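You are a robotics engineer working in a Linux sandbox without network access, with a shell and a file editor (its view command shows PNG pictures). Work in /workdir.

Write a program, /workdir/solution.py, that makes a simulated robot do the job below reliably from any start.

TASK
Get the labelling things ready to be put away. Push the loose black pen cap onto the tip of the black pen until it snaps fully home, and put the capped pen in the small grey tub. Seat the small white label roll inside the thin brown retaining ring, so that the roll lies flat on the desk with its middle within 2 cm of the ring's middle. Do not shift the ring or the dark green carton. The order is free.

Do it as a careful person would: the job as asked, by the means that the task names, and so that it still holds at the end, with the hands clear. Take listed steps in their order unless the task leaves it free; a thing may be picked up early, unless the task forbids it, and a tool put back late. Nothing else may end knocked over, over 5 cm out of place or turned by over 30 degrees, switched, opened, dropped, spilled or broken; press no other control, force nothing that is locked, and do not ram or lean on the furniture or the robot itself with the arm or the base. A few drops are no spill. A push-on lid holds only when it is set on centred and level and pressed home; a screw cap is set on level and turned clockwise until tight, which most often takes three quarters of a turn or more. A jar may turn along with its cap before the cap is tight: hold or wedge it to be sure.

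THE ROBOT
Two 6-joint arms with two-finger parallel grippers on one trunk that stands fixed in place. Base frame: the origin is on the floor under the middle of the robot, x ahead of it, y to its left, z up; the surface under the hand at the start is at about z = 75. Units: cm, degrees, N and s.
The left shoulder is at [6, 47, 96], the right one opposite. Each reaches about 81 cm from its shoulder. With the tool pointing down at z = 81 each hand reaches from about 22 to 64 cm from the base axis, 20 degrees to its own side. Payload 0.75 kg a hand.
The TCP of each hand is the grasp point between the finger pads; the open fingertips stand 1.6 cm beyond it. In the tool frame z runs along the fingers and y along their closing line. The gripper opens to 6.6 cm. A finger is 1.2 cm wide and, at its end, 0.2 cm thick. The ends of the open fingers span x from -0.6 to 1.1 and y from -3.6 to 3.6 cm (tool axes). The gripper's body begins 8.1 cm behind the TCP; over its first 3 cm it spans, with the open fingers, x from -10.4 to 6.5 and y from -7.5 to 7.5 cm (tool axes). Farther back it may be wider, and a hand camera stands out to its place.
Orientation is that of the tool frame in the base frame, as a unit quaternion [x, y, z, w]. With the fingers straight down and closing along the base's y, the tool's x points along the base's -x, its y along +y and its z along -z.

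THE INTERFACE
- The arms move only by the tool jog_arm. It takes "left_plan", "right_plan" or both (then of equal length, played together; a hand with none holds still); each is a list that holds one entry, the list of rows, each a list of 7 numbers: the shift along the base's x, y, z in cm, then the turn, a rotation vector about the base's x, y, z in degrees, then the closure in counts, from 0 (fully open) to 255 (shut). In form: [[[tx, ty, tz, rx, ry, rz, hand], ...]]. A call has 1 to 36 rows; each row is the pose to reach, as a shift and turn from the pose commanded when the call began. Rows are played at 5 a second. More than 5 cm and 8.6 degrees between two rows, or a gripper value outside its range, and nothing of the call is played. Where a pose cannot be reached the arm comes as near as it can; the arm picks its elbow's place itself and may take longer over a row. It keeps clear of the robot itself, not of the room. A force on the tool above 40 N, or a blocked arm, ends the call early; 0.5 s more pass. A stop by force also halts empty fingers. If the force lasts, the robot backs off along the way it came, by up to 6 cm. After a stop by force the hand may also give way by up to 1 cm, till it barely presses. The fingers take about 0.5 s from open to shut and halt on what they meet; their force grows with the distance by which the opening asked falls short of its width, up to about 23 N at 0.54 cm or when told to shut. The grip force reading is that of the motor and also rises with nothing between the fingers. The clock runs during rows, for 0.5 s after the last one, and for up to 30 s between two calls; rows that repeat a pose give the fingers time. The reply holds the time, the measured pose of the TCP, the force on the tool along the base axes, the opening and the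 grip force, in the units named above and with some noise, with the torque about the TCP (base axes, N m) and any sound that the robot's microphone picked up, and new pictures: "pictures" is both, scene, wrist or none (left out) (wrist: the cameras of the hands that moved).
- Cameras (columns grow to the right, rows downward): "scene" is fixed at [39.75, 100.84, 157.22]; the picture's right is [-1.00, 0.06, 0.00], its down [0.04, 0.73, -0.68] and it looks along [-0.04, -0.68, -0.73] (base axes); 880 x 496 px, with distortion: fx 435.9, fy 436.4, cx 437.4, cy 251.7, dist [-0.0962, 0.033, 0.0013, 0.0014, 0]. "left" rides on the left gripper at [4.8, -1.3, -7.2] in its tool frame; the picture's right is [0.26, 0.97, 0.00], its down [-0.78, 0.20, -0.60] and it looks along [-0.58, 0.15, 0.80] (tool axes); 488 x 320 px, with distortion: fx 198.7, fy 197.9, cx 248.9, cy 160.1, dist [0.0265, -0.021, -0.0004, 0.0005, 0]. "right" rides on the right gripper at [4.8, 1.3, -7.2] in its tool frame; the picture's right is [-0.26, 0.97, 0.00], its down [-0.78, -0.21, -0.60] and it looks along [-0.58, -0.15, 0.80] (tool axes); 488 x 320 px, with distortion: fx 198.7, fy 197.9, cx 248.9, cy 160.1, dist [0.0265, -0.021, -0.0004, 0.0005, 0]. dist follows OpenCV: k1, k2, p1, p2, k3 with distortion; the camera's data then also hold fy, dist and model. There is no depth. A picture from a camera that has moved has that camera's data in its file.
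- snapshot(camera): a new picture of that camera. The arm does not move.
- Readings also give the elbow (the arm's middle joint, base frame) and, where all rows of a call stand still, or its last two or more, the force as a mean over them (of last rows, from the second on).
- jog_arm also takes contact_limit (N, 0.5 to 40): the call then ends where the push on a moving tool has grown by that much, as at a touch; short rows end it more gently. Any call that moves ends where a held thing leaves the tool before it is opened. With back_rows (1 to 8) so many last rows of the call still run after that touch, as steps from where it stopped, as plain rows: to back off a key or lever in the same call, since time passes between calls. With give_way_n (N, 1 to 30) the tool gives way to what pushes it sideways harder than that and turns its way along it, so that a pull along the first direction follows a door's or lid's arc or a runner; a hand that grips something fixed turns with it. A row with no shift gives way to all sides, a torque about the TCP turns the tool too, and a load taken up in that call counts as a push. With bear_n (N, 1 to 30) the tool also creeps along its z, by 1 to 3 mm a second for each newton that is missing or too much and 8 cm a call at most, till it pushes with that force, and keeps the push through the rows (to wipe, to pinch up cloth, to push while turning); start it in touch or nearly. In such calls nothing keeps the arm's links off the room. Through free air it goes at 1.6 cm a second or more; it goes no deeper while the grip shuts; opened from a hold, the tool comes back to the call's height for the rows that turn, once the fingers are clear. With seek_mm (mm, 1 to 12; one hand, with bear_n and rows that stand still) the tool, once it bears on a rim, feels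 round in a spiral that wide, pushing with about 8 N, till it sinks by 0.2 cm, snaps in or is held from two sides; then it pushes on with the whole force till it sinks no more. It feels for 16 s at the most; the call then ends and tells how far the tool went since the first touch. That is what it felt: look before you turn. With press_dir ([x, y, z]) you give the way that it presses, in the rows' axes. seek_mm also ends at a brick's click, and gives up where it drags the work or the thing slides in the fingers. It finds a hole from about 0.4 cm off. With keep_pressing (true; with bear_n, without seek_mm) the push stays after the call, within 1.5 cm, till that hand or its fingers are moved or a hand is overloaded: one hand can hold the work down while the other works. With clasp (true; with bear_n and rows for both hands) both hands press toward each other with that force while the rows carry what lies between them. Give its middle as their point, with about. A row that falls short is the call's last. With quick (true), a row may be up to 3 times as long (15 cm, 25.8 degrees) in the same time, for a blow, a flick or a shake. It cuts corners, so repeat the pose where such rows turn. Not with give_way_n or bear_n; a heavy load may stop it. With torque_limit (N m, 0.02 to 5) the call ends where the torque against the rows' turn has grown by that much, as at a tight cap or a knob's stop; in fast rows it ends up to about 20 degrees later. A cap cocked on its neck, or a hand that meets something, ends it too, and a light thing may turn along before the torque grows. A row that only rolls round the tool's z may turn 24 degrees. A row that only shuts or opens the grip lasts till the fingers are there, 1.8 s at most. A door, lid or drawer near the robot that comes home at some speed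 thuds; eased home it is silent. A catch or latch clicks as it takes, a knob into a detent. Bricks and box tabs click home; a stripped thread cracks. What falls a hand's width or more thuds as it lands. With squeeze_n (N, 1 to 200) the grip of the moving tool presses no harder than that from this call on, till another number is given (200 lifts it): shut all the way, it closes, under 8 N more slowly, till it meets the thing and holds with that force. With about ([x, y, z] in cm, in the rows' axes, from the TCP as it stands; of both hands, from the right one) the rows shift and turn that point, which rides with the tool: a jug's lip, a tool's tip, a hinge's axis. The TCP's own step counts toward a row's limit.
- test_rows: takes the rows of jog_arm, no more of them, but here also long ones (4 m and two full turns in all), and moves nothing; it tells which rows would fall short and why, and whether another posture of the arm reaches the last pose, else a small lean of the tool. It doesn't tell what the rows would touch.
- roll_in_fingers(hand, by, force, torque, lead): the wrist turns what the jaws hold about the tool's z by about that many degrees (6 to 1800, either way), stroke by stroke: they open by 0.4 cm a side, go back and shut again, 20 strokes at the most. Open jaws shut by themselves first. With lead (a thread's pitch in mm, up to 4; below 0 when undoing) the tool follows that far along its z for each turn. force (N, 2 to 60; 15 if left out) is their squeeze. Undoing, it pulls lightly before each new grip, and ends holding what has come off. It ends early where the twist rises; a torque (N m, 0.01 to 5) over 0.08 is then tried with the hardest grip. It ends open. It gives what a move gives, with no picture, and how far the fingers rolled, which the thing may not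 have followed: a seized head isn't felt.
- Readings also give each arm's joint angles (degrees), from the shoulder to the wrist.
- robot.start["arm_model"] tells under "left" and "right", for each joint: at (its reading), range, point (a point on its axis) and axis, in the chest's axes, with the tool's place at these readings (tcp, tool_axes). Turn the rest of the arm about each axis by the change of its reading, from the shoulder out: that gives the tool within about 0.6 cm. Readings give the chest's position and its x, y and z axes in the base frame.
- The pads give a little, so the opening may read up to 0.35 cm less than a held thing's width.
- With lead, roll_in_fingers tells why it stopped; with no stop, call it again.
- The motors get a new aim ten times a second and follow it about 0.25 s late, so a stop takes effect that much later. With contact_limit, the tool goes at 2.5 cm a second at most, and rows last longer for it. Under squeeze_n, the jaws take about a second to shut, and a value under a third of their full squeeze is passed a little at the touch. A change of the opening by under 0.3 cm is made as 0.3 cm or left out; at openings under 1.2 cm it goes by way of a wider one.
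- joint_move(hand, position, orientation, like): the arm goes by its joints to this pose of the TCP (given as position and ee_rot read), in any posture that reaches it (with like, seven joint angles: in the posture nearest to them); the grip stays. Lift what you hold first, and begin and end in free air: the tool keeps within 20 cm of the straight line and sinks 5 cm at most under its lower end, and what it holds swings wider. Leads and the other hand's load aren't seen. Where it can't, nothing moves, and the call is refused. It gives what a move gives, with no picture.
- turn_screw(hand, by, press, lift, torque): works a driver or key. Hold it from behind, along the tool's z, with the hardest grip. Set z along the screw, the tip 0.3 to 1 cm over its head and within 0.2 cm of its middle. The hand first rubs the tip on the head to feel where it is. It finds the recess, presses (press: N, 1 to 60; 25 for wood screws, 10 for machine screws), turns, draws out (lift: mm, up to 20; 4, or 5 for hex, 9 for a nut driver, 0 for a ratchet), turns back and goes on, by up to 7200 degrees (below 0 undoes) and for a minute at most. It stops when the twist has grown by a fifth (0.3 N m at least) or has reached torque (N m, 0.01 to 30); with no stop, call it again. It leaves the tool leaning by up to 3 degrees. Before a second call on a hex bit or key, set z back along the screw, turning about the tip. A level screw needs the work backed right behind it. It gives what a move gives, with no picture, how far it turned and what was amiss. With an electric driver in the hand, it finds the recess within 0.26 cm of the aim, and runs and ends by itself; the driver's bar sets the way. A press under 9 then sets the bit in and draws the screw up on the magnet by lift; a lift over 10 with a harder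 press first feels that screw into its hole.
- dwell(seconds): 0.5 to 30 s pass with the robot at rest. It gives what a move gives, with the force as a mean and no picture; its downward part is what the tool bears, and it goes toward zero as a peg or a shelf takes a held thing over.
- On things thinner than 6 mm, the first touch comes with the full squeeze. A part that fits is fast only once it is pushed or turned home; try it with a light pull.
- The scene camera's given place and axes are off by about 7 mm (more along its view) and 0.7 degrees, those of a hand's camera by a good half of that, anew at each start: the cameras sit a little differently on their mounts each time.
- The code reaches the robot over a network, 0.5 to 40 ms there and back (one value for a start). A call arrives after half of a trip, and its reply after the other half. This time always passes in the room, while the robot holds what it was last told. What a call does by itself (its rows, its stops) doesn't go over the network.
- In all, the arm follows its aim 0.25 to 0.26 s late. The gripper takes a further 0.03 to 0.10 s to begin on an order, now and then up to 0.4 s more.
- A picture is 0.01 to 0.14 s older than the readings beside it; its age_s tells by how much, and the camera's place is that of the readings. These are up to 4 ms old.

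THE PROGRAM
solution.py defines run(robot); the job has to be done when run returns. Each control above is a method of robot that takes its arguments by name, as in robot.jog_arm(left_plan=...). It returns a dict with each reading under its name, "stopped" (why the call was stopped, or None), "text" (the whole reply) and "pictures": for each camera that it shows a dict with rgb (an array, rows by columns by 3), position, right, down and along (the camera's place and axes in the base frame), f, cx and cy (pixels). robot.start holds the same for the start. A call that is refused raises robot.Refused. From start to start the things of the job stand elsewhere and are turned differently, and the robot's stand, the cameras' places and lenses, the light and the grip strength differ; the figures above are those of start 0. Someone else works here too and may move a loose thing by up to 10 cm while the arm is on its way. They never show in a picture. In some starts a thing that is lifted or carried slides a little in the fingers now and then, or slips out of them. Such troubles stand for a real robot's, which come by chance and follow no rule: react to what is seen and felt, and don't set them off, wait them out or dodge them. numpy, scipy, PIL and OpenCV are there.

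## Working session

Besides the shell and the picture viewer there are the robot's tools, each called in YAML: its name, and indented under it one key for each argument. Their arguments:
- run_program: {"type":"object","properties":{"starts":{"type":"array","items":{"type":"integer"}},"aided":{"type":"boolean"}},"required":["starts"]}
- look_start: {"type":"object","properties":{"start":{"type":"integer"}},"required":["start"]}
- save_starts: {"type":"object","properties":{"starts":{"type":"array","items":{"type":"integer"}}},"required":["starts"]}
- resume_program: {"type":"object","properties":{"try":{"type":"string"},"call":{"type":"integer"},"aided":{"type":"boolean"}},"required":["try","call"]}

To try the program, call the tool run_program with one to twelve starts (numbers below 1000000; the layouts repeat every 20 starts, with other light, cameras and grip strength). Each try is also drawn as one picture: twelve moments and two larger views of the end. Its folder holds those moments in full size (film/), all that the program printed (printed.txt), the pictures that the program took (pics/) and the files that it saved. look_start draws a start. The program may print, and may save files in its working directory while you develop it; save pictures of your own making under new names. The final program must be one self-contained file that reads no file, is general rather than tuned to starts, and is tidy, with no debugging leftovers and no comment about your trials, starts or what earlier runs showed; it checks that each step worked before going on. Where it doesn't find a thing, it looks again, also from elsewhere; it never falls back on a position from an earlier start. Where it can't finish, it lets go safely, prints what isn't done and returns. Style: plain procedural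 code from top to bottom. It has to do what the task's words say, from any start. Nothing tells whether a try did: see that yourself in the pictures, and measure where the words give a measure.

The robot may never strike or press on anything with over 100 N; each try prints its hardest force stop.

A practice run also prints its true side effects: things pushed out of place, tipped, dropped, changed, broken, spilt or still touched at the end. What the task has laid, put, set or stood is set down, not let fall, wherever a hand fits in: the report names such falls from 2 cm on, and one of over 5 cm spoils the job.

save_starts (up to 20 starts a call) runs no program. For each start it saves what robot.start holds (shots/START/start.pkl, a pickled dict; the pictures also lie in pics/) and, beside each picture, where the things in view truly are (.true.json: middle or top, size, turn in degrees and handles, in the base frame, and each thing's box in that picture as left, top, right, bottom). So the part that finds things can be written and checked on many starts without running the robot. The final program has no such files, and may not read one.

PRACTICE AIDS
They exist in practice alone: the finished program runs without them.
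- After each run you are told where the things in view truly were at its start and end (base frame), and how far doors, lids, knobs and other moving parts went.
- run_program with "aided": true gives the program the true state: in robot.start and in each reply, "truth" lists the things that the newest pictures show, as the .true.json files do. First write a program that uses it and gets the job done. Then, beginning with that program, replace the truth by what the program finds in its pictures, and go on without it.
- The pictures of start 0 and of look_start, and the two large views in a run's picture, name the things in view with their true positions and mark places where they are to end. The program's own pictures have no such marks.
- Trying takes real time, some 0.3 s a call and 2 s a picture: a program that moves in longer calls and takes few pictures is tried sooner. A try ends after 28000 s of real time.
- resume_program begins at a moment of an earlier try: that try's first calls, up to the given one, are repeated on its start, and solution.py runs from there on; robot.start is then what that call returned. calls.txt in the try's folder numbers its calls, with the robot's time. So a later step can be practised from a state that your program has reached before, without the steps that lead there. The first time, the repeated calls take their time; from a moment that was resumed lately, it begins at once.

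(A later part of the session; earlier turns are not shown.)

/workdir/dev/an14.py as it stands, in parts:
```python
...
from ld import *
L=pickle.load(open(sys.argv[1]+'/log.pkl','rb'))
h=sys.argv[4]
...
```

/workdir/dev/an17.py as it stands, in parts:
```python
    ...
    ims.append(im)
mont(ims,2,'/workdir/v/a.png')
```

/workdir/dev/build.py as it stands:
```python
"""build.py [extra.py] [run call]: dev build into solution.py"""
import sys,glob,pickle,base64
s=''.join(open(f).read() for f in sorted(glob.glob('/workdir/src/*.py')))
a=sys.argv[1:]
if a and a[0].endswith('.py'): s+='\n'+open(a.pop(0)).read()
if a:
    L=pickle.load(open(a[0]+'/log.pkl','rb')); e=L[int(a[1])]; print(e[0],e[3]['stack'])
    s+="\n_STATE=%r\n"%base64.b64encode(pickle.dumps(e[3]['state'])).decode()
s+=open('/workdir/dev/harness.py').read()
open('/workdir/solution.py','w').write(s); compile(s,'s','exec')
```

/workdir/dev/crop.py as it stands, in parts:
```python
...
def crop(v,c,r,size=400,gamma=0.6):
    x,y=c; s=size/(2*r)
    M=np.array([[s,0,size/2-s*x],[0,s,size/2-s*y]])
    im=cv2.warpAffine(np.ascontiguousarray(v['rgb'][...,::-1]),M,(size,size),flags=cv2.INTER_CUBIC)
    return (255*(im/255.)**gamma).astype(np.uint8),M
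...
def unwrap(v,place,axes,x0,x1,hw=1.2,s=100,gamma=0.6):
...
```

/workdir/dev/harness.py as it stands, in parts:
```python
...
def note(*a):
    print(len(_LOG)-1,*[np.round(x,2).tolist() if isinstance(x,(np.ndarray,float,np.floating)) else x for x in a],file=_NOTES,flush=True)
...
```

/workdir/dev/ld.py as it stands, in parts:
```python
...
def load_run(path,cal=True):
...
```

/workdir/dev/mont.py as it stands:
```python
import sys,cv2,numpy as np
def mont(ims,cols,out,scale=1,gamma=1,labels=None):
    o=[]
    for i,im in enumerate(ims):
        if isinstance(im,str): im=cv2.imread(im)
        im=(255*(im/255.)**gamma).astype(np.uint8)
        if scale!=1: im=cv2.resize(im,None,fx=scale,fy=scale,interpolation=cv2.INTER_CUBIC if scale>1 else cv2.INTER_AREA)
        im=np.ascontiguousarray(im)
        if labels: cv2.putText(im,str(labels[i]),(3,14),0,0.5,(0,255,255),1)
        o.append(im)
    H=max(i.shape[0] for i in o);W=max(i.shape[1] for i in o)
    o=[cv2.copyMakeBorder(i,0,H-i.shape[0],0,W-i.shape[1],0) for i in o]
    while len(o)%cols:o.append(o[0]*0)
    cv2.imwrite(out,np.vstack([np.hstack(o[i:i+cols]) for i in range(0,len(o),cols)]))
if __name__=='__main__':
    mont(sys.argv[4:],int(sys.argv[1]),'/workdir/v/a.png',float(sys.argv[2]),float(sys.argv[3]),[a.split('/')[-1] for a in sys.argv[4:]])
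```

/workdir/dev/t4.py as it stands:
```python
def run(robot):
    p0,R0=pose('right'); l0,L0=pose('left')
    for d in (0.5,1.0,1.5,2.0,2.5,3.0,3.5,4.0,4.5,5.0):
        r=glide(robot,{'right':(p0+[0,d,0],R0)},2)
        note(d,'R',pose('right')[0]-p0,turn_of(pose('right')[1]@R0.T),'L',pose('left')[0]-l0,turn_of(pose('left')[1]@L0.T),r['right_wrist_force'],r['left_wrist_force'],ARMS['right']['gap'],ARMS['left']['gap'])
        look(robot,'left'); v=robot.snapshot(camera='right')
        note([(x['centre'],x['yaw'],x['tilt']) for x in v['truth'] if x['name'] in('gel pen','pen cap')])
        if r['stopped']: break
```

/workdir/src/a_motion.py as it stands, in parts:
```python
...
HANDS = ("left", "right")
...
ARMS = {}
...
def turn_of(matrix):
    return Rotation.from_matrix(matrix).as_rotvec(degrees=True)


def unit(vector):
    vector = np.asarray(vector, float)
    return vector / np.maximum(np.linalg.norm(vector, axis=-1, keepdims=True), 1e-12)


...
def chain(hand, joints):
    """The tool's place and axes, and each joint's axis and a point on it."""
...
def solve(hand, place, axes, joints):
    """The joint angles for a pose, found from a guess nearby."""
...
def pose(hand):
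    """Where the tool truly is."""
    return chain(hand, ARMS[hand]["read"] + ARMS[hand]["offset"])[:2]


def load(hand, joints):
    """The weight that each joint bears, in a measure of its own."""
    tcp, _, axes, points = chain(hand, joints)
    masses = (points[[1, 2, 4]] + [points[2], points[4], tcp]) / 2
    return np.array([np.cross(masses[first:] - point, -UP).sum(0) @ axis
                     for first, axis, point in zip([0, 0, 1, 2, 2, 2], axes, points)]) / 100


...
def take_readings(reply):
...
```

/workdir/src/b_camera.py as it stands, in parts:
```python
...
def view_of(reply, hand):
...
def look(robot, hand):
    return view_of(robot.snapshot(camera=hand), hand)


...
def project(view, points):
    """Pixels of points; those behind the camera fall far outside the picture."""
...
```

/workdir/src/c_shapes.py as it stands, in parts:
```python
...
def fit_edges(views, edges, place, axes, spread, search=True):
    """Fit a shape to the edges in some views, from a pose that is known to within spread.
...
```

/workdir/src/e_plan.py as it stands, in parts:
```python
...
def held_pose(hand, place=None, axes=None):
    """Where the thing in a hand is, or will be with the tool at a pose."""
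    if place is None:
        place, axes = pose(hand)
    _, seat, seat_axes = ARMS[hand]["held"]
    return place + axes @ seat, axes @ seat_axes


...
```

```bash
cd /workdir && cat runs/013_start5/notes.txt | cut -c1-250; cat > dev/an18.py <<'EOF'
from crop import *
run=sys.argv[1]
L=pickle.load(open(run+'/log.pkl','rb')); ims={'left':[],'right':[]}
for i,(n,kw,o,ex) in enumerate(L):
    if n=='snapshot' and kw['camera'] in HANDS and i>=int(sys.argv[2]) and (len(sys.argv)<4 or i<=int(sys.argv[3])):
        a,t=ex['state']; ARMS.update(a); v=view_of(o,kw['camera'])
        h=kw['camera']
        c=project(v,v['tcp']+v['tool']@([-2.0,0,3.5] if h=='left' else [-0.8,0,2.3]))
        im,M=crop(v,c+[0,-25],75,300,0.55); cv2.putText(im,str(i),(3,14),0,0.5,(0,255,255),1); ims[h].append(im)
out=[]
n=max(len(ims['left']),len(ims['right']))
for k in range(0,n,5):
    for h in HANDS:
        row=ims[h][k:k+5]; out+=row+[np.zeros((300,300,3),np.uint8)]*(5-len(row))
mont(out,5,'/workdir/v/a.png')
EOF
cd dev; python3 an18.py ../runs/013_start5 0
```

```text
1 0.5 R [0.01, 0.59, 0.19] [0.08, -0.01, -0.08] L [0.02, -0.02, -0.04] [-0.12, -0.08, 0.01] [-10.6, -12.8, 0.5] [-13.1, 7.0, 3.1] 0.95 0.87
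3 [([44.4, 9.6, 94.1], 173.0, 88), ([44.1, 1.1, 94.3], 0.0, 90)]
4 1.0 R [0.08, 0.91, 0.11] [0.2, 0.08, -0.1] L [0.02, -0.03, -0.05] [-0.12, -0.08, 0.01] [-11.7, -12.2, 2.1] [-12.8, 7.5, 2.1] 0.95 0.87
6 [([44.4, 9.6, 94.1], 173.0, 88), ([44.1, 1.5, 94.2], 0.0, 90)]
7 1.5 R [0.02, 1.55, 0.06] [0.13, 0.05, -0.22] L [0.02, -0.04, -0.05] [-0.12, -0.08, 0.01] [-11.1, -13.3, 2.1] [-12.8, 5.5, 2.3] 0.95 0.87
9 [([44.4, 9.6, 94.1], 173.0, 88), ([44.1, 2.1, 94.2], 0.0, 90)]
10 2.0 R [0.07, 1.87, -0.02] [-0.15, -0.17, -0.01] L [0.02, -0.05, -0.06] [-0.12, -0.08, 0.01] [-9.6, -13.3, 0.2] [-10.6, 5.7, 2.5] 0.95 0.87
12 [([44.4, 9.6, 94.1], 173.0, 88), ([44.1, 2.4, 94.1], 0.0, 90)]
13 2.5 R [0.19, 2.12, -0.16] [-0.32, -0.16, -0.32] L [0.15, 0.13, -0.13] [0.17, -0.25, 0.03] [-12.0, -17.2, 0.3] [-5.9, 5.0, 3.0] 0.95 0.87
15 [([44.5, 9.7, 94.0], 174.0, 88), ([44.3, 2.7, 94.0], -1.0, 90)]
16 3.0 R [0.5, 2.51, -0.23] [-0.31, 0.1, -0.48] L [0.39, 0.49, -0.23] [0.35, -0.4, 0.41] [-12.4, -20.3, 0.5] [-10.9, 10.8, 0.8] 0.95 0.87
18 [([44.8, 10.1, 93.9], 175.0, 89), ([44.6, 3.1, 93.9], -1.0, 90)]
19 3.5 R [0.58, 2.82, -0.23] [-0.38, 0.25, -0.88] L [0.49, 0.76, -0.27] [0.48, -0.37, 0.35] [-11.9, -24.2, 0.7] [-16.7, 15.8, 1.7] 0.95 0.87
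21 [([44.9, 10.4, 93.8], 175.0, 89), ([44.7, 3.3, 93.9], -1.0, 90)]
22 4.0 R [0.9, 3.36, -0.32] [-0.15, 0.39, -1.12] L [0.84, 1.28, -0.35] [0.84, -0.37, 0.66] [-8.9, -26.7, 2.0] [-18.3, 20.7, 1.8] 0.95 0.87
24 [([45.3, 10.9, 93.7], 177.0, 89), ([45.0, 3.9, 93.8], -3.0, 88)]
25 4.5 R [0.98, 3.67, -0.22] [-0.35, 0.11, -0.92] L [1.0, 1.55, -0.37] [0.9, -0.31, 0.79] [-11.2, -30.7, 2.1] [-15.7, 21.3, 2.8] 0.92 0.87
27 [([45.4, 11.2, 93.7], 175.0, 89), ([45.1, 4.1, 93.9], -4.0, 86)]
28 5.0 R [0.76, 4.31, -0.13] [-0.12, -0.05, -0.92] L [0.95, 1.56, -0.33] [0.75, -0.31, 0.66] [-8.2, -32.1, 0.2] [-14.0, 22.0, 3.1] 0.92 0.97
30 [([45.4, 11.3, 93.8], 171.0, 89), ([44.9, 4.8, 94.0], -5.0, 83)]
30 cpu 1.07
```

View /workdir/v/a.png

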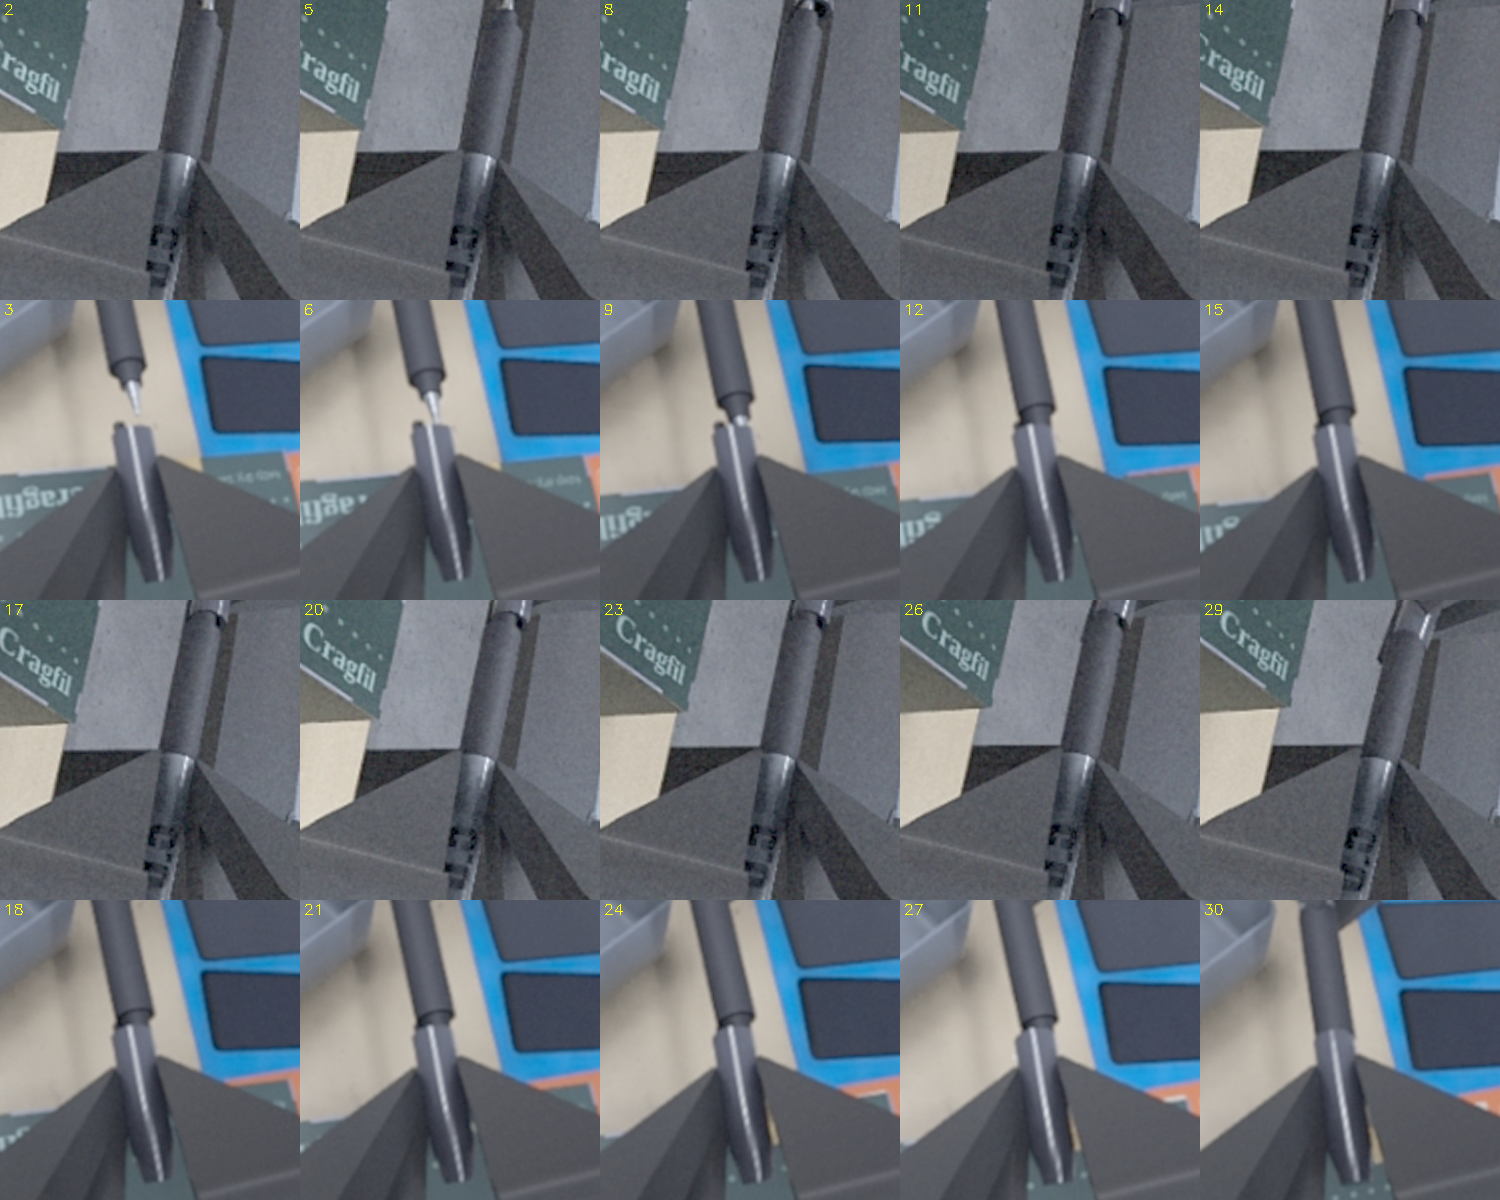

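```bash
cd /workdir && python3 - <<'EOF'
import pickle
L=pickle.load(open('/workdir/runs/013_start5/log.pkl','rb'))
print(L[28][2]['text']); print(L[28][2].keys())
for i in (3,12,27,30): print([x for x in L[i][2]['truth'] if x['name'] in('pen cap','gel pen')])
EOF
cd dev; cat > an19.py <<'EOF'
from crop import *
run=sys.argv[1]
L=pickle.load(open(run+'/log.pkl','rb')); ims=[]
for i in map(int,sys.argv[2:]):
    n,kw,o,ex=L[i]
    a,t=ex['state']; ARMS.update(a); v=view_of(o,kw['camera'])
    p,R=held_pose('left'); c=project(v,p+R[:,0]*5.2)
    im,M=crop(v,c,45,500,0.5); cv2.putText(im,str(i),(3,14),0,0.5,(0,255,255),1); ims.append(im)
mont(ims,3,'/workdir/v/a.png')
EOF
python3 an19.py ../runs/013_start5 11 26 29 12 27 30
```

```text
time: 134.8
left_position: [45.96, 11.1, 94.07]
left_ee_rot: [0.717, -0.46, -0.032, 0.523]
left_wrist_force: [-14.0, 22.0, 3.1]
left_wrist_torque: [-0.24, -0.11, 0.01]
left_finger_gap: 0.97
left_grip_force: 21.8
left_joint angles: [23.1, 47.6, 0.0, 59.3, 60.6, 93.6, 129.7]
left_elbow: [30.12, 36.71, 111.8]
right_position: [44.51, 3.98, 94.5]
right_ee_rot: [0.555, 0.711, 0.422, -0.089]
right_wrist_force: [-8.2, -32.1, 0.2]
right_wrist_torque: [-0.1, 0.06, -0.2]
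right_finger_gap: 0.92
right_grip_force: 21.4
right_joint angles: [49.4, 32.0, 0.0, 80.1, 33.0, 21.0, 99.3]
right_elbow: [19.61, -31.09, 118.29]
right joints allow a turn about the tool's z of: [70.0, -270.0]
chest position: [-0.0, -0.02, 96.01]
chest axes: [[1.0, 0.0, 0.0001], [0.0, 1.0, 0.0], [-0.0001, 0.0, 1.0]]
dict_keys(['stopped', 'text', 'time', 'left_position', 'left_ee_rot', 'left_wrist_force', 'left_wrist_torque', 'left_finger_gap', 'left_grip_force', 'left_joint angles', 'left_elbow', 'right_position', 'right_ee_rot', 'right_wrist_force', 'right_wrist_torque', 'right_finger_gap', 'right_grip_force', 'right_joint angles', 'right_elbow', "right joints allow a turn about the tool's z of", 'chest position', 'chest axes', 'truth', 'pictures'])
[{'name': 'gel pen', 'centre': [44.4, 9.6, 94.1], 'size': [1.0, 1.0, 12.8], 'yaw': 173.0, 'tilt': 88, 'foot_top_z': [93.2, 94.9]}, {'name': 'pen cap', 'centre': [44.1, 1.1, 94.3], 'size': [1.0, 1.3, 4.2], 'yaw': 0.0, 'tilt': 90, 'foot_top_z': [93.6, 95.0]}]
[{'name': 'gel pen', 'centre': [44.4, 9.6, 94.1], 'size': [1.0, 1.0, 12.8], 'yaw': 173.0, 'tilt': 88, 'foot_top_z': [93.2, 94.9]}, {'name': 'pen cap', 'centre': [44.1, 2.4, 94.1], 'size': [1.0, 1.3, 4.2], 'yaw': 0.0, 'tilt': 90, 'foot_top_z': [93.4, 94.8]}]
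[{'name': 'gel pen', 'centre': [45.4, 11.2, 93.7], 'size': [1.0, 1.0, 12.8], 'yaw': 175.0, 'tilt': 89, 'foot_top_z': [92.9, 94.5]}, {'name': 'pen cap', 'centre': [45.1, 4.1, 93.9], 'size': [1.0, 1.3, 4.2], 'yaw': -4.0, 'tilt': 86, 'foot_top_z': [93.1, 94.7]}]
[{'name': 'gel pen', 'centre': [45.4, 11.3, 93.8], 'size': [1.0, 1.0, 12.8], 'yaw': 171.0, 'tilt': 89, 'foot_top_z': [93.0, 94.5]}, {'name': 'pen cap', 'centre': [44.9, 4.8, 94.0], 'size': [1.0, 1.3, 4.2], 'yaw': -5.0, 'tilt': 83, 'foot_top_z': [93.1, 94.9]}]
```

View /workdir/v/a.png

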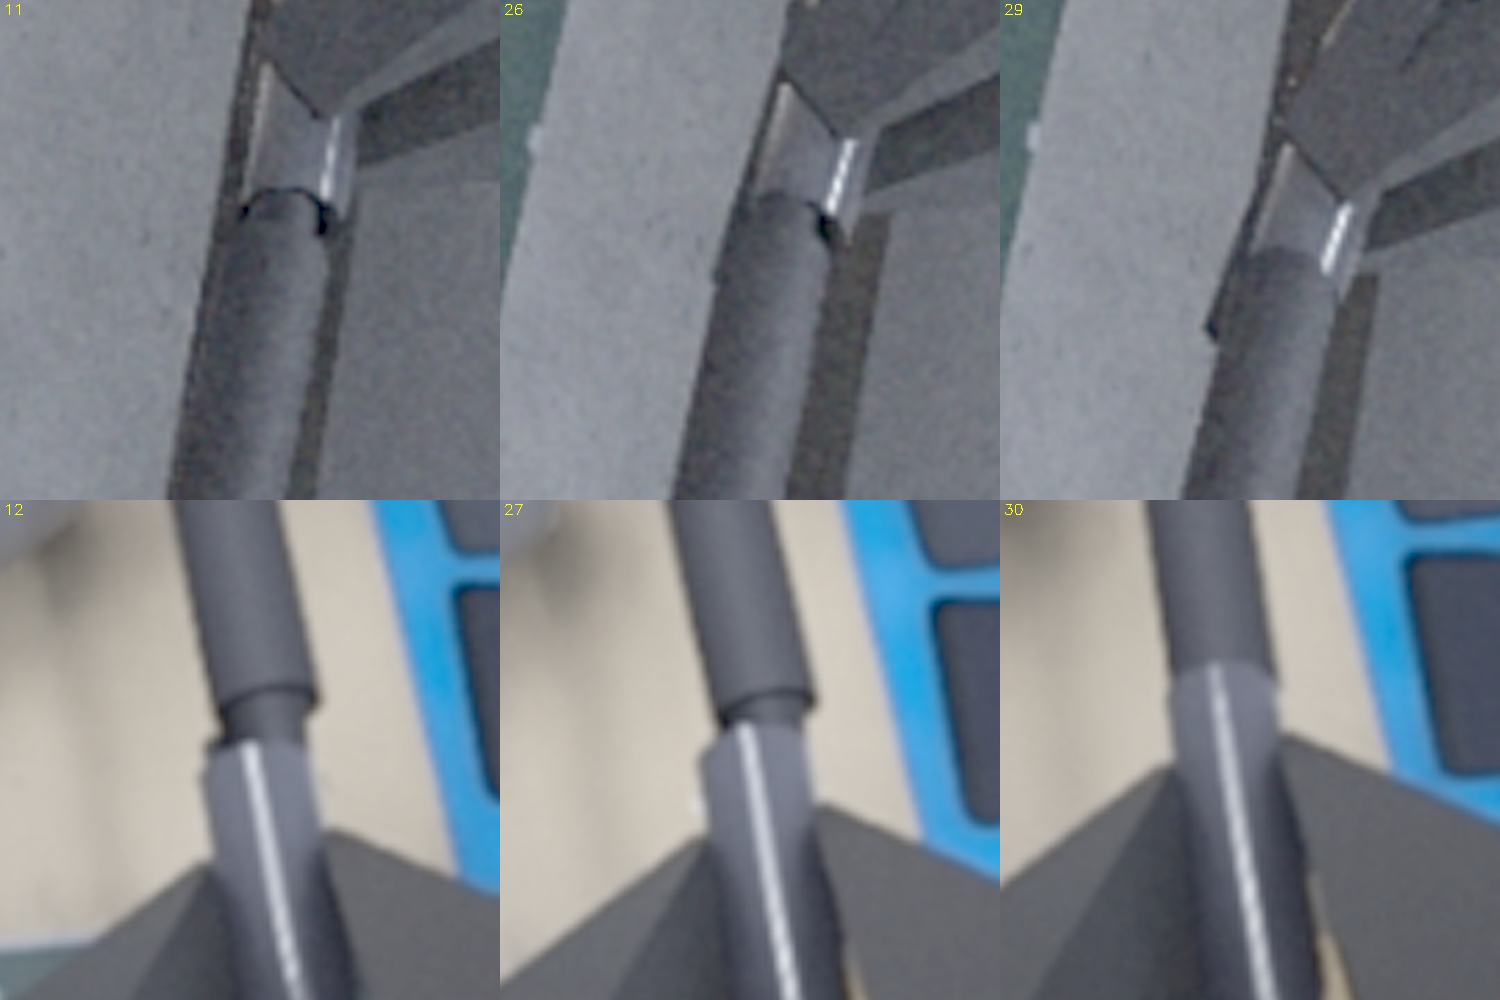

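```bash
cd /workdir && head -2 runs/013_start5/calls.txt; tail -2 runs/013_start5/calls.txt | cut -c1-200; cat > dev/t4.py <<'EOF'
def run(robot):
    p0,R0=pose('right'); l0,L0=pose('left')
    for d in range(9):
        ARMS['right']['aim']=solve('right',chain('right',ARMS['right']['aim'])[0]+[0,-1,0],chain('right',ARMS['right']['aim'])[1],ARMS['right']['aim'])
        r=take_readings(robot.jog_arm(right_plan=[[[0,-0.5,0,0,0,0,255],[0,-1,0,0,0,0,255]]]))
        note(d,'R',pose('right')[0]-p0,turn_of(pose('right')[1]@R0.T),'L',pose('left')[0]-l0,turn_of(pose('left')[1]@L0.T),r['right_wrist_force'],r['left_wrist_force'],ARMS['right']['gap'],ARMS['left']['gap'])
        look(robot,'left'); v=robot.snapshot(camera='right')
        note([(x['centre'],x['yaw'],x['tilt']) for x in v['truth'] if x['name'] in('gel pen','pen cap')])
        if r['stopped']: break
EOF
python3 dev/build.py dev/t4.py runs/013_start5 30
```

```text
1 2.4 s jog_arm
2 2.4 s snapshot
112 134.8 s snapshot
113 134.8 s snapshot
snapshot []
```

resume_program:
  try: "013_start5"
  call: 113
  aided: true

```text
start 5: the program ran to its end; ended at 144 s after 27 calls; force stops 0; side effects: pen is still touched; pen/cap is still touched; picture: runs/014_start5/film.png
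truly, at the start (base frame, cm): gel pen middle [52.0, 4.2, 85.8], turned -90.0 degrees; desk waste tub middle [40.2, 20.3, 78.0], turned 127.0 degrees; small label roll middle [48.3, -15.9, 76.8], turned -111.0 degrees; bare desk strip top [42.7, 13.0, 75.0], turned -90.0 degrees; pen cap middle [47.7, -3.5, 85.7], turned 0.0 degrees; brown rubber band middle [36.4, -14.5, 75.1], turned -89.0 degrees; sealed cragfil carton middle [48.0, 0.0, 80.1], turned -90.0 degrees; tester switch middle [64.4, -24.6, 78.9], turned to -12.0 degrees (shut -12.0, open 12.0); bare phone screen middle [66.2, 13.5, 75.4], turned -93.0 degrees; silicone work mat middle [67.5, 13.0, 75.1], turned -89.0 degrees; protective film middle [66.9, 22.4, 75.6], its own corners [[58.4, 25.4, 75.6], [58.9, 18.5, 75.6], [74.6, 19.6, 75.6], [74.1, 26.5, 75.6]], 100% lying open; filmed phone screen middle [66.5, 22.5, 75.4], turned -86.0 degrees; test key middle [69.8, -24.6, 78.8], slid to -0.0 (shut 0.0, open 0.2); contact bar middle [74.2, -6.9, 85.2], turned to 110.0 degrees (shut 0.0, open 110.0); lot h pouch middle [67.1, 3.2, 75.6]; screen tester middle [71.0, -19.0, 77.4], turned -90.0 degrees
truly, at the end (base frame, cm): gel pen middle [44.5, 9.7, 94.0], turned -149.0 degrees; desk waste tub middle [40.2, 20.3, 78.0], turned 127.0 degrees; small label roll middle [48.3, -15.9, 76.8], turned -111.0 degrees; bare desk strip top [42.7, 13.0, 75.0], turned -90.0 degrees; pen cap middle [42.0, -1.3, 93.3], turned -2.0 degrees; sealed cragfil carton middle [48.0, 0.0, 80.1], turned -90.0 degrees; brown rubber band middle [36.4, -14.5, 75.1], turned -89.0 degrees; bare phone screen middle [66.2, 13.5, 75.4], turned -93.0 degrees; silicone work mat middle [67.5, 13.0, 75.1], turned -89.0 degrees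; lot h pouch middle [67.1, 3.2, 75.6]; protective film middle [66.9, 22.4, 75.6], its own corners [[58.4, 25.4, 75.6], [58.9, 18.5, 75.6], [74.6, 19.6, 75.6], [74.1, 26.5, 75.6]], 100% lying open; filmed phone screen middle [66.5, 22.5, 75.4], turned -86.0 degrees; contact bar middle [74.2, -6.9, 85.2], turned to 110.0 degrees (shut 0.0, open 110.0); tester switch middle [64.4, -24.6, 78.9], turned to -12.0 degrees (shut -12.0, open 12.0); screen tester middle [71.0, -19.0, 77.4], turned -90.0 degrees; test key middle [69.8, -24.6, 78.8], slid to -0.0 (shut 0.0, open 0.2)
truly, parts that move: tester switch turns from -12 (shut) to 12 (open) degrees: -12 at the start, -12 to -12 on the way, -12 at the end; test key slides from 0 (shut) to 2 (open) mm: -0 at the start, -0 to -0 on the way, -0 at the end; contact bar turns from 0 (shut) to 110 (open) degrees: 110 at the start, 110 to 110 on the way, 110 at the end
```

```bash
cd /workdir && cat runs/014_start5/notes.txt | cut -c1-250; cd dev; python3 an18.py ../runs/014_start5 0
```

```text
1 0 R [-0.41, 0.01, -0.48] [0.01, 0.33, 0.5] L [-0.13, -0.07, -0.12] [0.12, -0.0, -0.34] [15.2, -0.3, -0.3] [-12.0, 19.6, 2.7] 0.92 0.88
3 [([45.4, 11.3, 93.7], -170.0, 94), ([44.5, 4.8, 93.5], -5.0, 83)]
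4 1 R [-1.55, -0.25, -1.25] [-0.34, 0.96, 1.73] L [-0.48, -0.57, -0.12] [0.24, -0.01, -0.68] [16.2, 8.6, -3.5] [-12.2, 14.3, 1.5] 0.92 0.87
6 [([45.1, 10.8, 93.8], -147.0, 102), ([43.3, 4.5, 92.7], -3.0, 83)]
7 2 R [-2.12, -0.76, -1.2] [0.01, 0.89, 2.42] L [-0.87, -1.14, -0.03] [-0.15, 0.15, -1.25] [15.6, 12.1, -3.2] [-13.2, 10.6, 2.6] 0.92 0.87
9 [([44.7, 10.3, 93.9], -148.0, 103), ([42.7, 4.0, 92.8], -3.0, 83)]
10 3 R [-2.46, -1.38, -1.06] [0.19, 0.83, 2.81] L [-1.17, -1.62, 0.12] [-0.52, 0.25, -1.43] [14.3, 14.5, -5.5] [-13.6, 7.4, 1.8] 0.92 0.87
12 [([44.4, 9.8, 94.1], -149.0, 103), ([42.4, 3.4, 92.9], -2.0, 83)]
13 4 R [-2.8, -2.14, -1.02] [0.11, 0.83, 3.42] L [-1.14, -1.67, 0.1] [-0.57, 0.17, -1.37] [12.8, 14.6, -5.1] [-12.0, 5.9, 1.5] 0.92 0.87
15 [([44.5, 9.7, 94.0], -149.0, 103), ([42.0, 2.7, 93.0], -2.0, 83)]
16 5 R [-2.83, -3.19, -0.87] [0.22, 0.82, 3.25] L [-1.12, -1.67, 0.1] [-0.57, 0.23, -1.28] [13.1, 14.1, -4.6] [-11.9, 6.1, 1.1] 0.92 0.87
18 [([44.5, 9.7, 94.0], -149.0, 103), ([41.9, 1.6, 93.1], -2.0, 83)]
19 6 R [-2.78, -4.12, -0.75] [0.23, 0.67, 3.18] L [-1.12, -1.7, 0.08] [-0.57, 0.23, -1.28] [11.1, 14.9, -5.6] [-10.5, 5.3, 1.3] 0.92 0.87
21 [([44.5, 9.7, 94.0], -149.0, 103), ([42.0, 0.7, 93.2], -2.0, 83)]
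22 7 R [-2.72, -5.16, -0.68] [0.21, 0.67, 3.18] L [-1.1, -1.7, 0.07] [-0.57, 0.23, -1.28] [13.0, 14.0, -5.0] [-10.4, 5.0, 2.7] 0.92 0.87
24 [([44.5, 9.7, 94.0], -149.0, 103), ([42.1, -0.4, 93.3], -2.0, 83)]
25 8 R [-2.76, -6.12, -0.69] [0.39, 0.7, 3.14] L [-1.09, -1.7, 0.07] [-0.49, 0.11, -1.37] [11.1, 14.5, -5.3] [-9.9, 4.6, 2.0] 0.92 0.87
27 [([44.5, 9.7, 94.0], -149.0, 103), ([42.0, -1.3, 93.3], -2.0, 83)]
27 cpu 1.03
```

View /workdir/v/a.png

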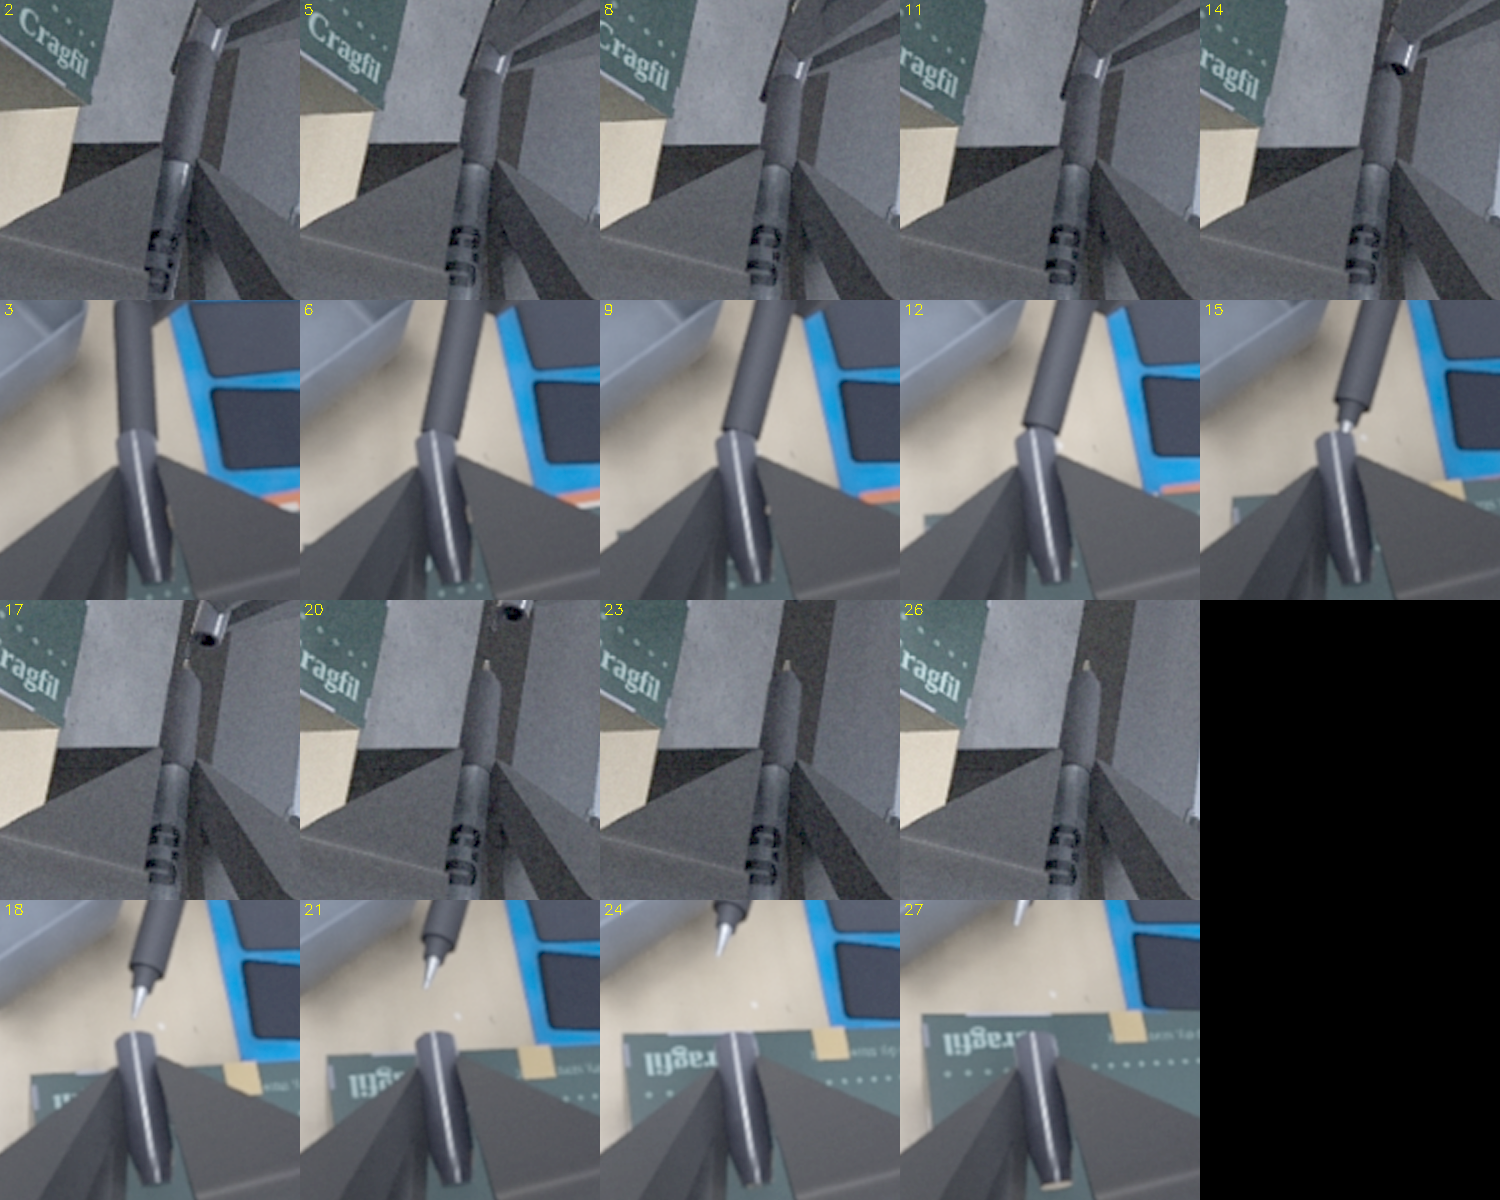

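```bash
cd /workdir/dev && cat > an20.py <<'EOF'
from ld import *
rows={h:[] for h in HANDS}
for run in ('013_start5','014_start5'):
    L=pickle.load(open('../runs/'+run+'/log.pkl','rb'))
    for i,(n,kw,o,ex) in enumerate(L):
        if n=='jog_arm':
            ARMS.update(L[i+1][3]['state'][0])
            for h in HANDS:
                q=ARMS[h]['read']; p,R,ax,pt=chain(h,q)
                J=np.c_[np.cross(ax,p-pt)/100,ax]
                w=np.r_[o[h+'_wrist_force'],o[h+'_wrist_torque']]
                rows[h].append((q,ARMS[h]['aim'],J@w,J[:,1]))
for h in HANDS:
    print(h,'J.y',rows[h][0][3])
    for q,a,t,_ in rows[h]: print(q-rows[h][0][0],' a-q',a-q,' tau',t)
EOF
python3 an20.py
```

```text
left J.y [-0.39  0.01  0.07 -0.11  0.09  0.  ]
[0. 0. 0. 0. 0. 0.]  a-q [ 0.4  -0.91 -0.82 -0.2   0.03  0.77]  tau [ 2.38 -1.22  1.95 -0.3   3.26  0.01]
[ 0.01  0.02 -0.01  0.   -0.01  0.  ]  a-q [ 0.39 -0.93 -0.8  -0.2   0.04  0.77]  tau [ 2.07 -0.73  2.16 -0.55  3.17 -0.01]
[ 0.02  0.03 -0.03  0.01 -0.01  0.01]  a-q [ 0.38 -0.94 -0.78 -0.2   0.04  0.75]  tau [ 2.77 -0.88  1.94 -0.25  2.94 -0.01]
[ 0.03  0.04 -0.05  0.01 -0.02  0.01]  a-q [ 0.37 -0.96 -0.77 -0.2   0.05  0.75]  tau [ 1.82 -1.05  1.51 -0.16  2.55 -0.03]
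[-0.15  0.1  -0.21 -0.35  0.06  0.05]  a-q [ 0.55 -1.01 -0.61  0.15 -0.03  0.72]  tau [ 0.27 -1.32  0.64  0.07  1.72  0.03]
[-0.58 -0.03  0.07 -0.6  -0.06 -0.14]  a-q [ 0.98 -0.89 -0.89  0.4   0.09  0.91]  tau [-0.54 -0.33  2.16 -0.96  2.49 -0.04]
[-0.86  0.04 -0.02 -0.81  0.25 -0.18]  a-q [ 1.26 -0.95 -0.8   0.61 -0.22  0.95]  tau [-0.42 -0.66  3.22 -1.36  3.95 -0.06]
[-1.48  0.12 -0.2  -1.19  0.54 -0.07]  a-q [ 1.88 -1.04 -0.61  1.   -0.51  0.84]  tau [-1.87 -0.64  3.79 -1.93  4.69 -0.1 ]
[-1.81  0.16 -0.25 -1.29  0.73 -0.08]  a-q [ 2.21 -1.07 -0.57  1.09 -0.7   0.85]  tau [-3.13 -1.19  3.15 -1.76  4.37 -0.11]
[-1.81  0.11 -0.16 -1.21  0.82 -0.25]  a-q [ 2.21 -1.02 -0.66  1.01 -0.8   1.02]  tau [-3.78 -1.35  2.86 -1.85  4.36 -0.2 ]
[-1.64  0.22 -0.19 -1.37  0.92 -0.35]  a-q [ 2.04 -1.13 -0.63  1.18 -0.9   1.11]  tau [-3.05 -0.78  2.88 -1.76  4.38 -0.06]
[-0.97  0.15 -0.12 -1.37  0.64 -0.14]  a-q [ 1.37 -1.06 -0.7   1.17 -0.61  0.91]  tau [-0.57 -0.15  2.93 -1.75  4.   -0.02]
[-0.28  0.3  -0.33 -0.93  0.67 -0.09]  a-q [ 0.68 -1.21 -0.48  0.73 -0.64  0.86]  tau [ 1.31 -0.81  2.46 -1.01  3.86 -0.07]
[ 0.26  0.21 -0.24 -0.45  0.43 -0.04]  a-q [ 0.14 -1.12 -0.58  0.26 -0.41  0.8 ]  tau [ 2.7  -0.44  2.48 -0.72  3.54 -0.03]
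[ 0.28  0.26 -0.3  -0.42  0.32 -0.07]  a-q [ 0.12 -1.17 -0.52  0.22 -0.29  0.84]  tau [ 2.6  -0.4   2.1  -0.59  3.   -0.06]
[ 0.27  0.27 -0.3  -0.37  0.3  -0.01]  a-q [ 0.13 -1.19 -0.52  0.18 -0.27  0.77]  tau [ 2.49 -0.15  2.24 -0.61  3.02 -0.04]
[ 0.29  0.32 -0.35 -0.36  0.27  0.01]  a-q [ 0.11 -1.23 -0.47  0.17 -0.25  0.76]  tau [ 2.21 -0.28  1.91 -0.55  2.65  0.01]
[ 0.29  0.37 -0.42 -0.37  0.29  0.03]  a-q [ 0.11 -1.28 -0.39  0.17 -0.27  0.74]  tau [ 2.28 -1.04  1.48 -0.22  2.68 -0.03]
[ 0.31  0.4  -0.56 -0.5   0.34  0.05]  a-q [ 0.09 -1.31 -0.26  0.3  -0.31  0.72]  tau [ 2.24 -0.72  1.52 -0.3   2.5  -0.05]
right J.y [ 0.38 -0.01 -0.19  0.05  0.01  0.  ]
[0. 0. 0. 0. 0. 0.]  a-q [ 0.31 -0.66 -0.61 -0.83 -0.14  1.  ]  tau [ 0.07 -0.22  3.91 -0.33  1.63  0.05]
[ 0.18  0.56 -0.73 -0.31  0.03  0.56]  a-q [ 0.49 -0.56 -0.71 -1.49 -0.66  1.7 ]  tau [ 1.01 -1.03  3.45 -0.21  1.92  0.03]
[ 0.82  1.32 -1.93 -2.4  -0.14  3.06]  a-q [ 0.4  -0.59 -0.64 -1.21 -0.52  1.19]  tau [ 0.49 -0.88  3.66 -0.26  2.02  0.02]
[ 1.07  1.89 -2.82 -3.8   0.02  4.23]  a-q [ 0.52 -0.51 -0.81 -1.14 -0.05  1.42]  tau [-0.43  0.02  3.94 -0.34  1.63  0.05]
[ 1.29  2.44 -3.57 -5.41 -0.08  6.06]  a-q [ 0.79 -0.35 -1.31 -0.91  0.2   1.43]  tau [-0.82  0.05  5.01 -0.42  2.04  0.09]
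[ 1.32  3.38 -5.11 -6.66  0.43  7.67]  a-q [ 1.39 -0.47 -1.36 -0.92  0.02  1.57]  tau [-1.95 -0.16  5.38 -0.56  1.96  0.09]
[ 1.6   3.88 -6.05 -8.61  0.53 10.11]  a-q [ 1.99 -0.37 -1.72 -0.39 -0.01  0.99]  tau [-3.52  0.02  6.16 -0.84  2.28  0.03]
[ 1.76  5.04 -7.78 -9.59  0.76 11.57]  a-q [ 2.7  -0.76 -1.51 -0.43 -0.1   0.78]  tau [-5.96 -0.5   5.78 -0.89  2.01  0.17]
[  1.95   5.5   -8.82 -11.02   1.14  12.76]  a-q [ 3.37 -0.81 -1.58 -0.38 -0.33  1.02]  tau [-6.31 -0.63  6.65 -1.24  2.43 -0.06]
[  2.64   6.01  -9.74 -12.3    0.9   14.44]  a-q [ 3.54 -0.71 -1.96 -0.47 -0.05  1.16]  tau [-8.38  0.44  7.11 -1.24  2.17  0.13]
[  2.79   6.02  -8.84 -10.21   0.56  12.31]  a-q [ 2.67 -2.22 -0.26  0.3  -0.23 -0.04]  tau [-7.88  0.16 -2.04 -0.62 -2.33 -0.04]
[ 3.18  5.25 -6.21 -6.43  0.16  8.18]  a-q [ 1.54 -2.91 -0.4  -0.53 -0.23  0.68]  tau [-4.94  2.02 -2.54 -0.28 -2.27 -0.04]
[ 3.06  3.93 -3.79 -2.26 -0.37  3.57]  a-q [ 0.9  -3.   -0.43 -1.73  0.    1.83]  tau [-3.29  1.68 -3.41  0.04 -2.28  0.  ]
[ 2.75  2.63 -1.75  0.69 -0.56  0.19]  a-q [ 0.41 -3.08 -0.18 -1.71  0.02  1.73]  tau [-1.84  2.91 -2.94  0.09 -2.06 -0.03]
[ 2.27  1.33  0.38  3.64 -0.37 -3.52]  a-q [ 0.08 -3.11 -0.1  -1.73 -0.24  1.97]  tau [-1.06  2.56 -3.05  0.17 -1.92 -0.04]
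[ 1.46 -0.19  2.71  6.46 -0.48 -6.76]  a-q [ 0.03 -2.89 -0.3  -1.68 -0.1   1.8 ]  tau [-1.31  2.19 -3.35  0.17 -2.07 -0.07]
[ 0.67 -1.44  4.58  8.71 -0.44 -9.6 ]  a-q [-0.04 -2.91 -0.12 -1.16 -0.01  1.31]  tau [-0.03  2.72 -2.87  0.21 -1.67 -0.08]
[ -0.31  -2.69   6.53  11.17  -0.13 -12.72]  a-q [ 0.03 -2.89 -0.09 -1.   -0.1   1.22]  tau [-1.16  2.28 -3.4   0.24 -2.12 -0.06]
[ -1.17  -3.87   8.57  14.37   0.04 -16.42]  a-q [-0.04 -2.92 -0.21 -1.72  0.04  1.84]  tau [ 0.    2.47 -3.06  0.27 -1.63 -0.08]
```

```bash
cd /workdir/dev && cat > an21.py <<'EOF'
from crop import *
L,V=load_run('../runs/012_start5')
ARMS.update(L[83][3]['state'][0])
vl,vr=V[-2:]
pp,pa=held_pose('left'); cp,ca=held_pose('right')
def plane(v,p,a): return unit(np.cross(p-v['eye'],a[:,0]))
f1=fit_edges([vr],pen_edges,pp,pa,[.4,.3,.3,.1,2,2]); print(f1[0],f1[2:],f1[1][:,0])
f2=fit_edges([vl],pen_edges,pp,pa,[.1,.05,.05,.1,1,1],False); print(f2[0],f2[2:],f2[1][:,0])
ims=[unwrap(vr,f1[0],f1[1],3,11,1.2,180,0.5),unwrap(vl,f2[0],f2[1],3,11,1.2,180,0.45),unwrap(vr,cp,ca,-3,5,1.2,180,0.5)]
mont(ims,1,'/workdir/v/a.png')
EOF
python3 an21.py
```

```text
[44.09  9.62 94.34] (np.float64(0.757142590013482), 66) [-0.01 -1.    0.04]
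[44.01  9.81 93.89] (np.float64(0.5172665739282051), 74) [ 0.01 -1.    0.02]
```

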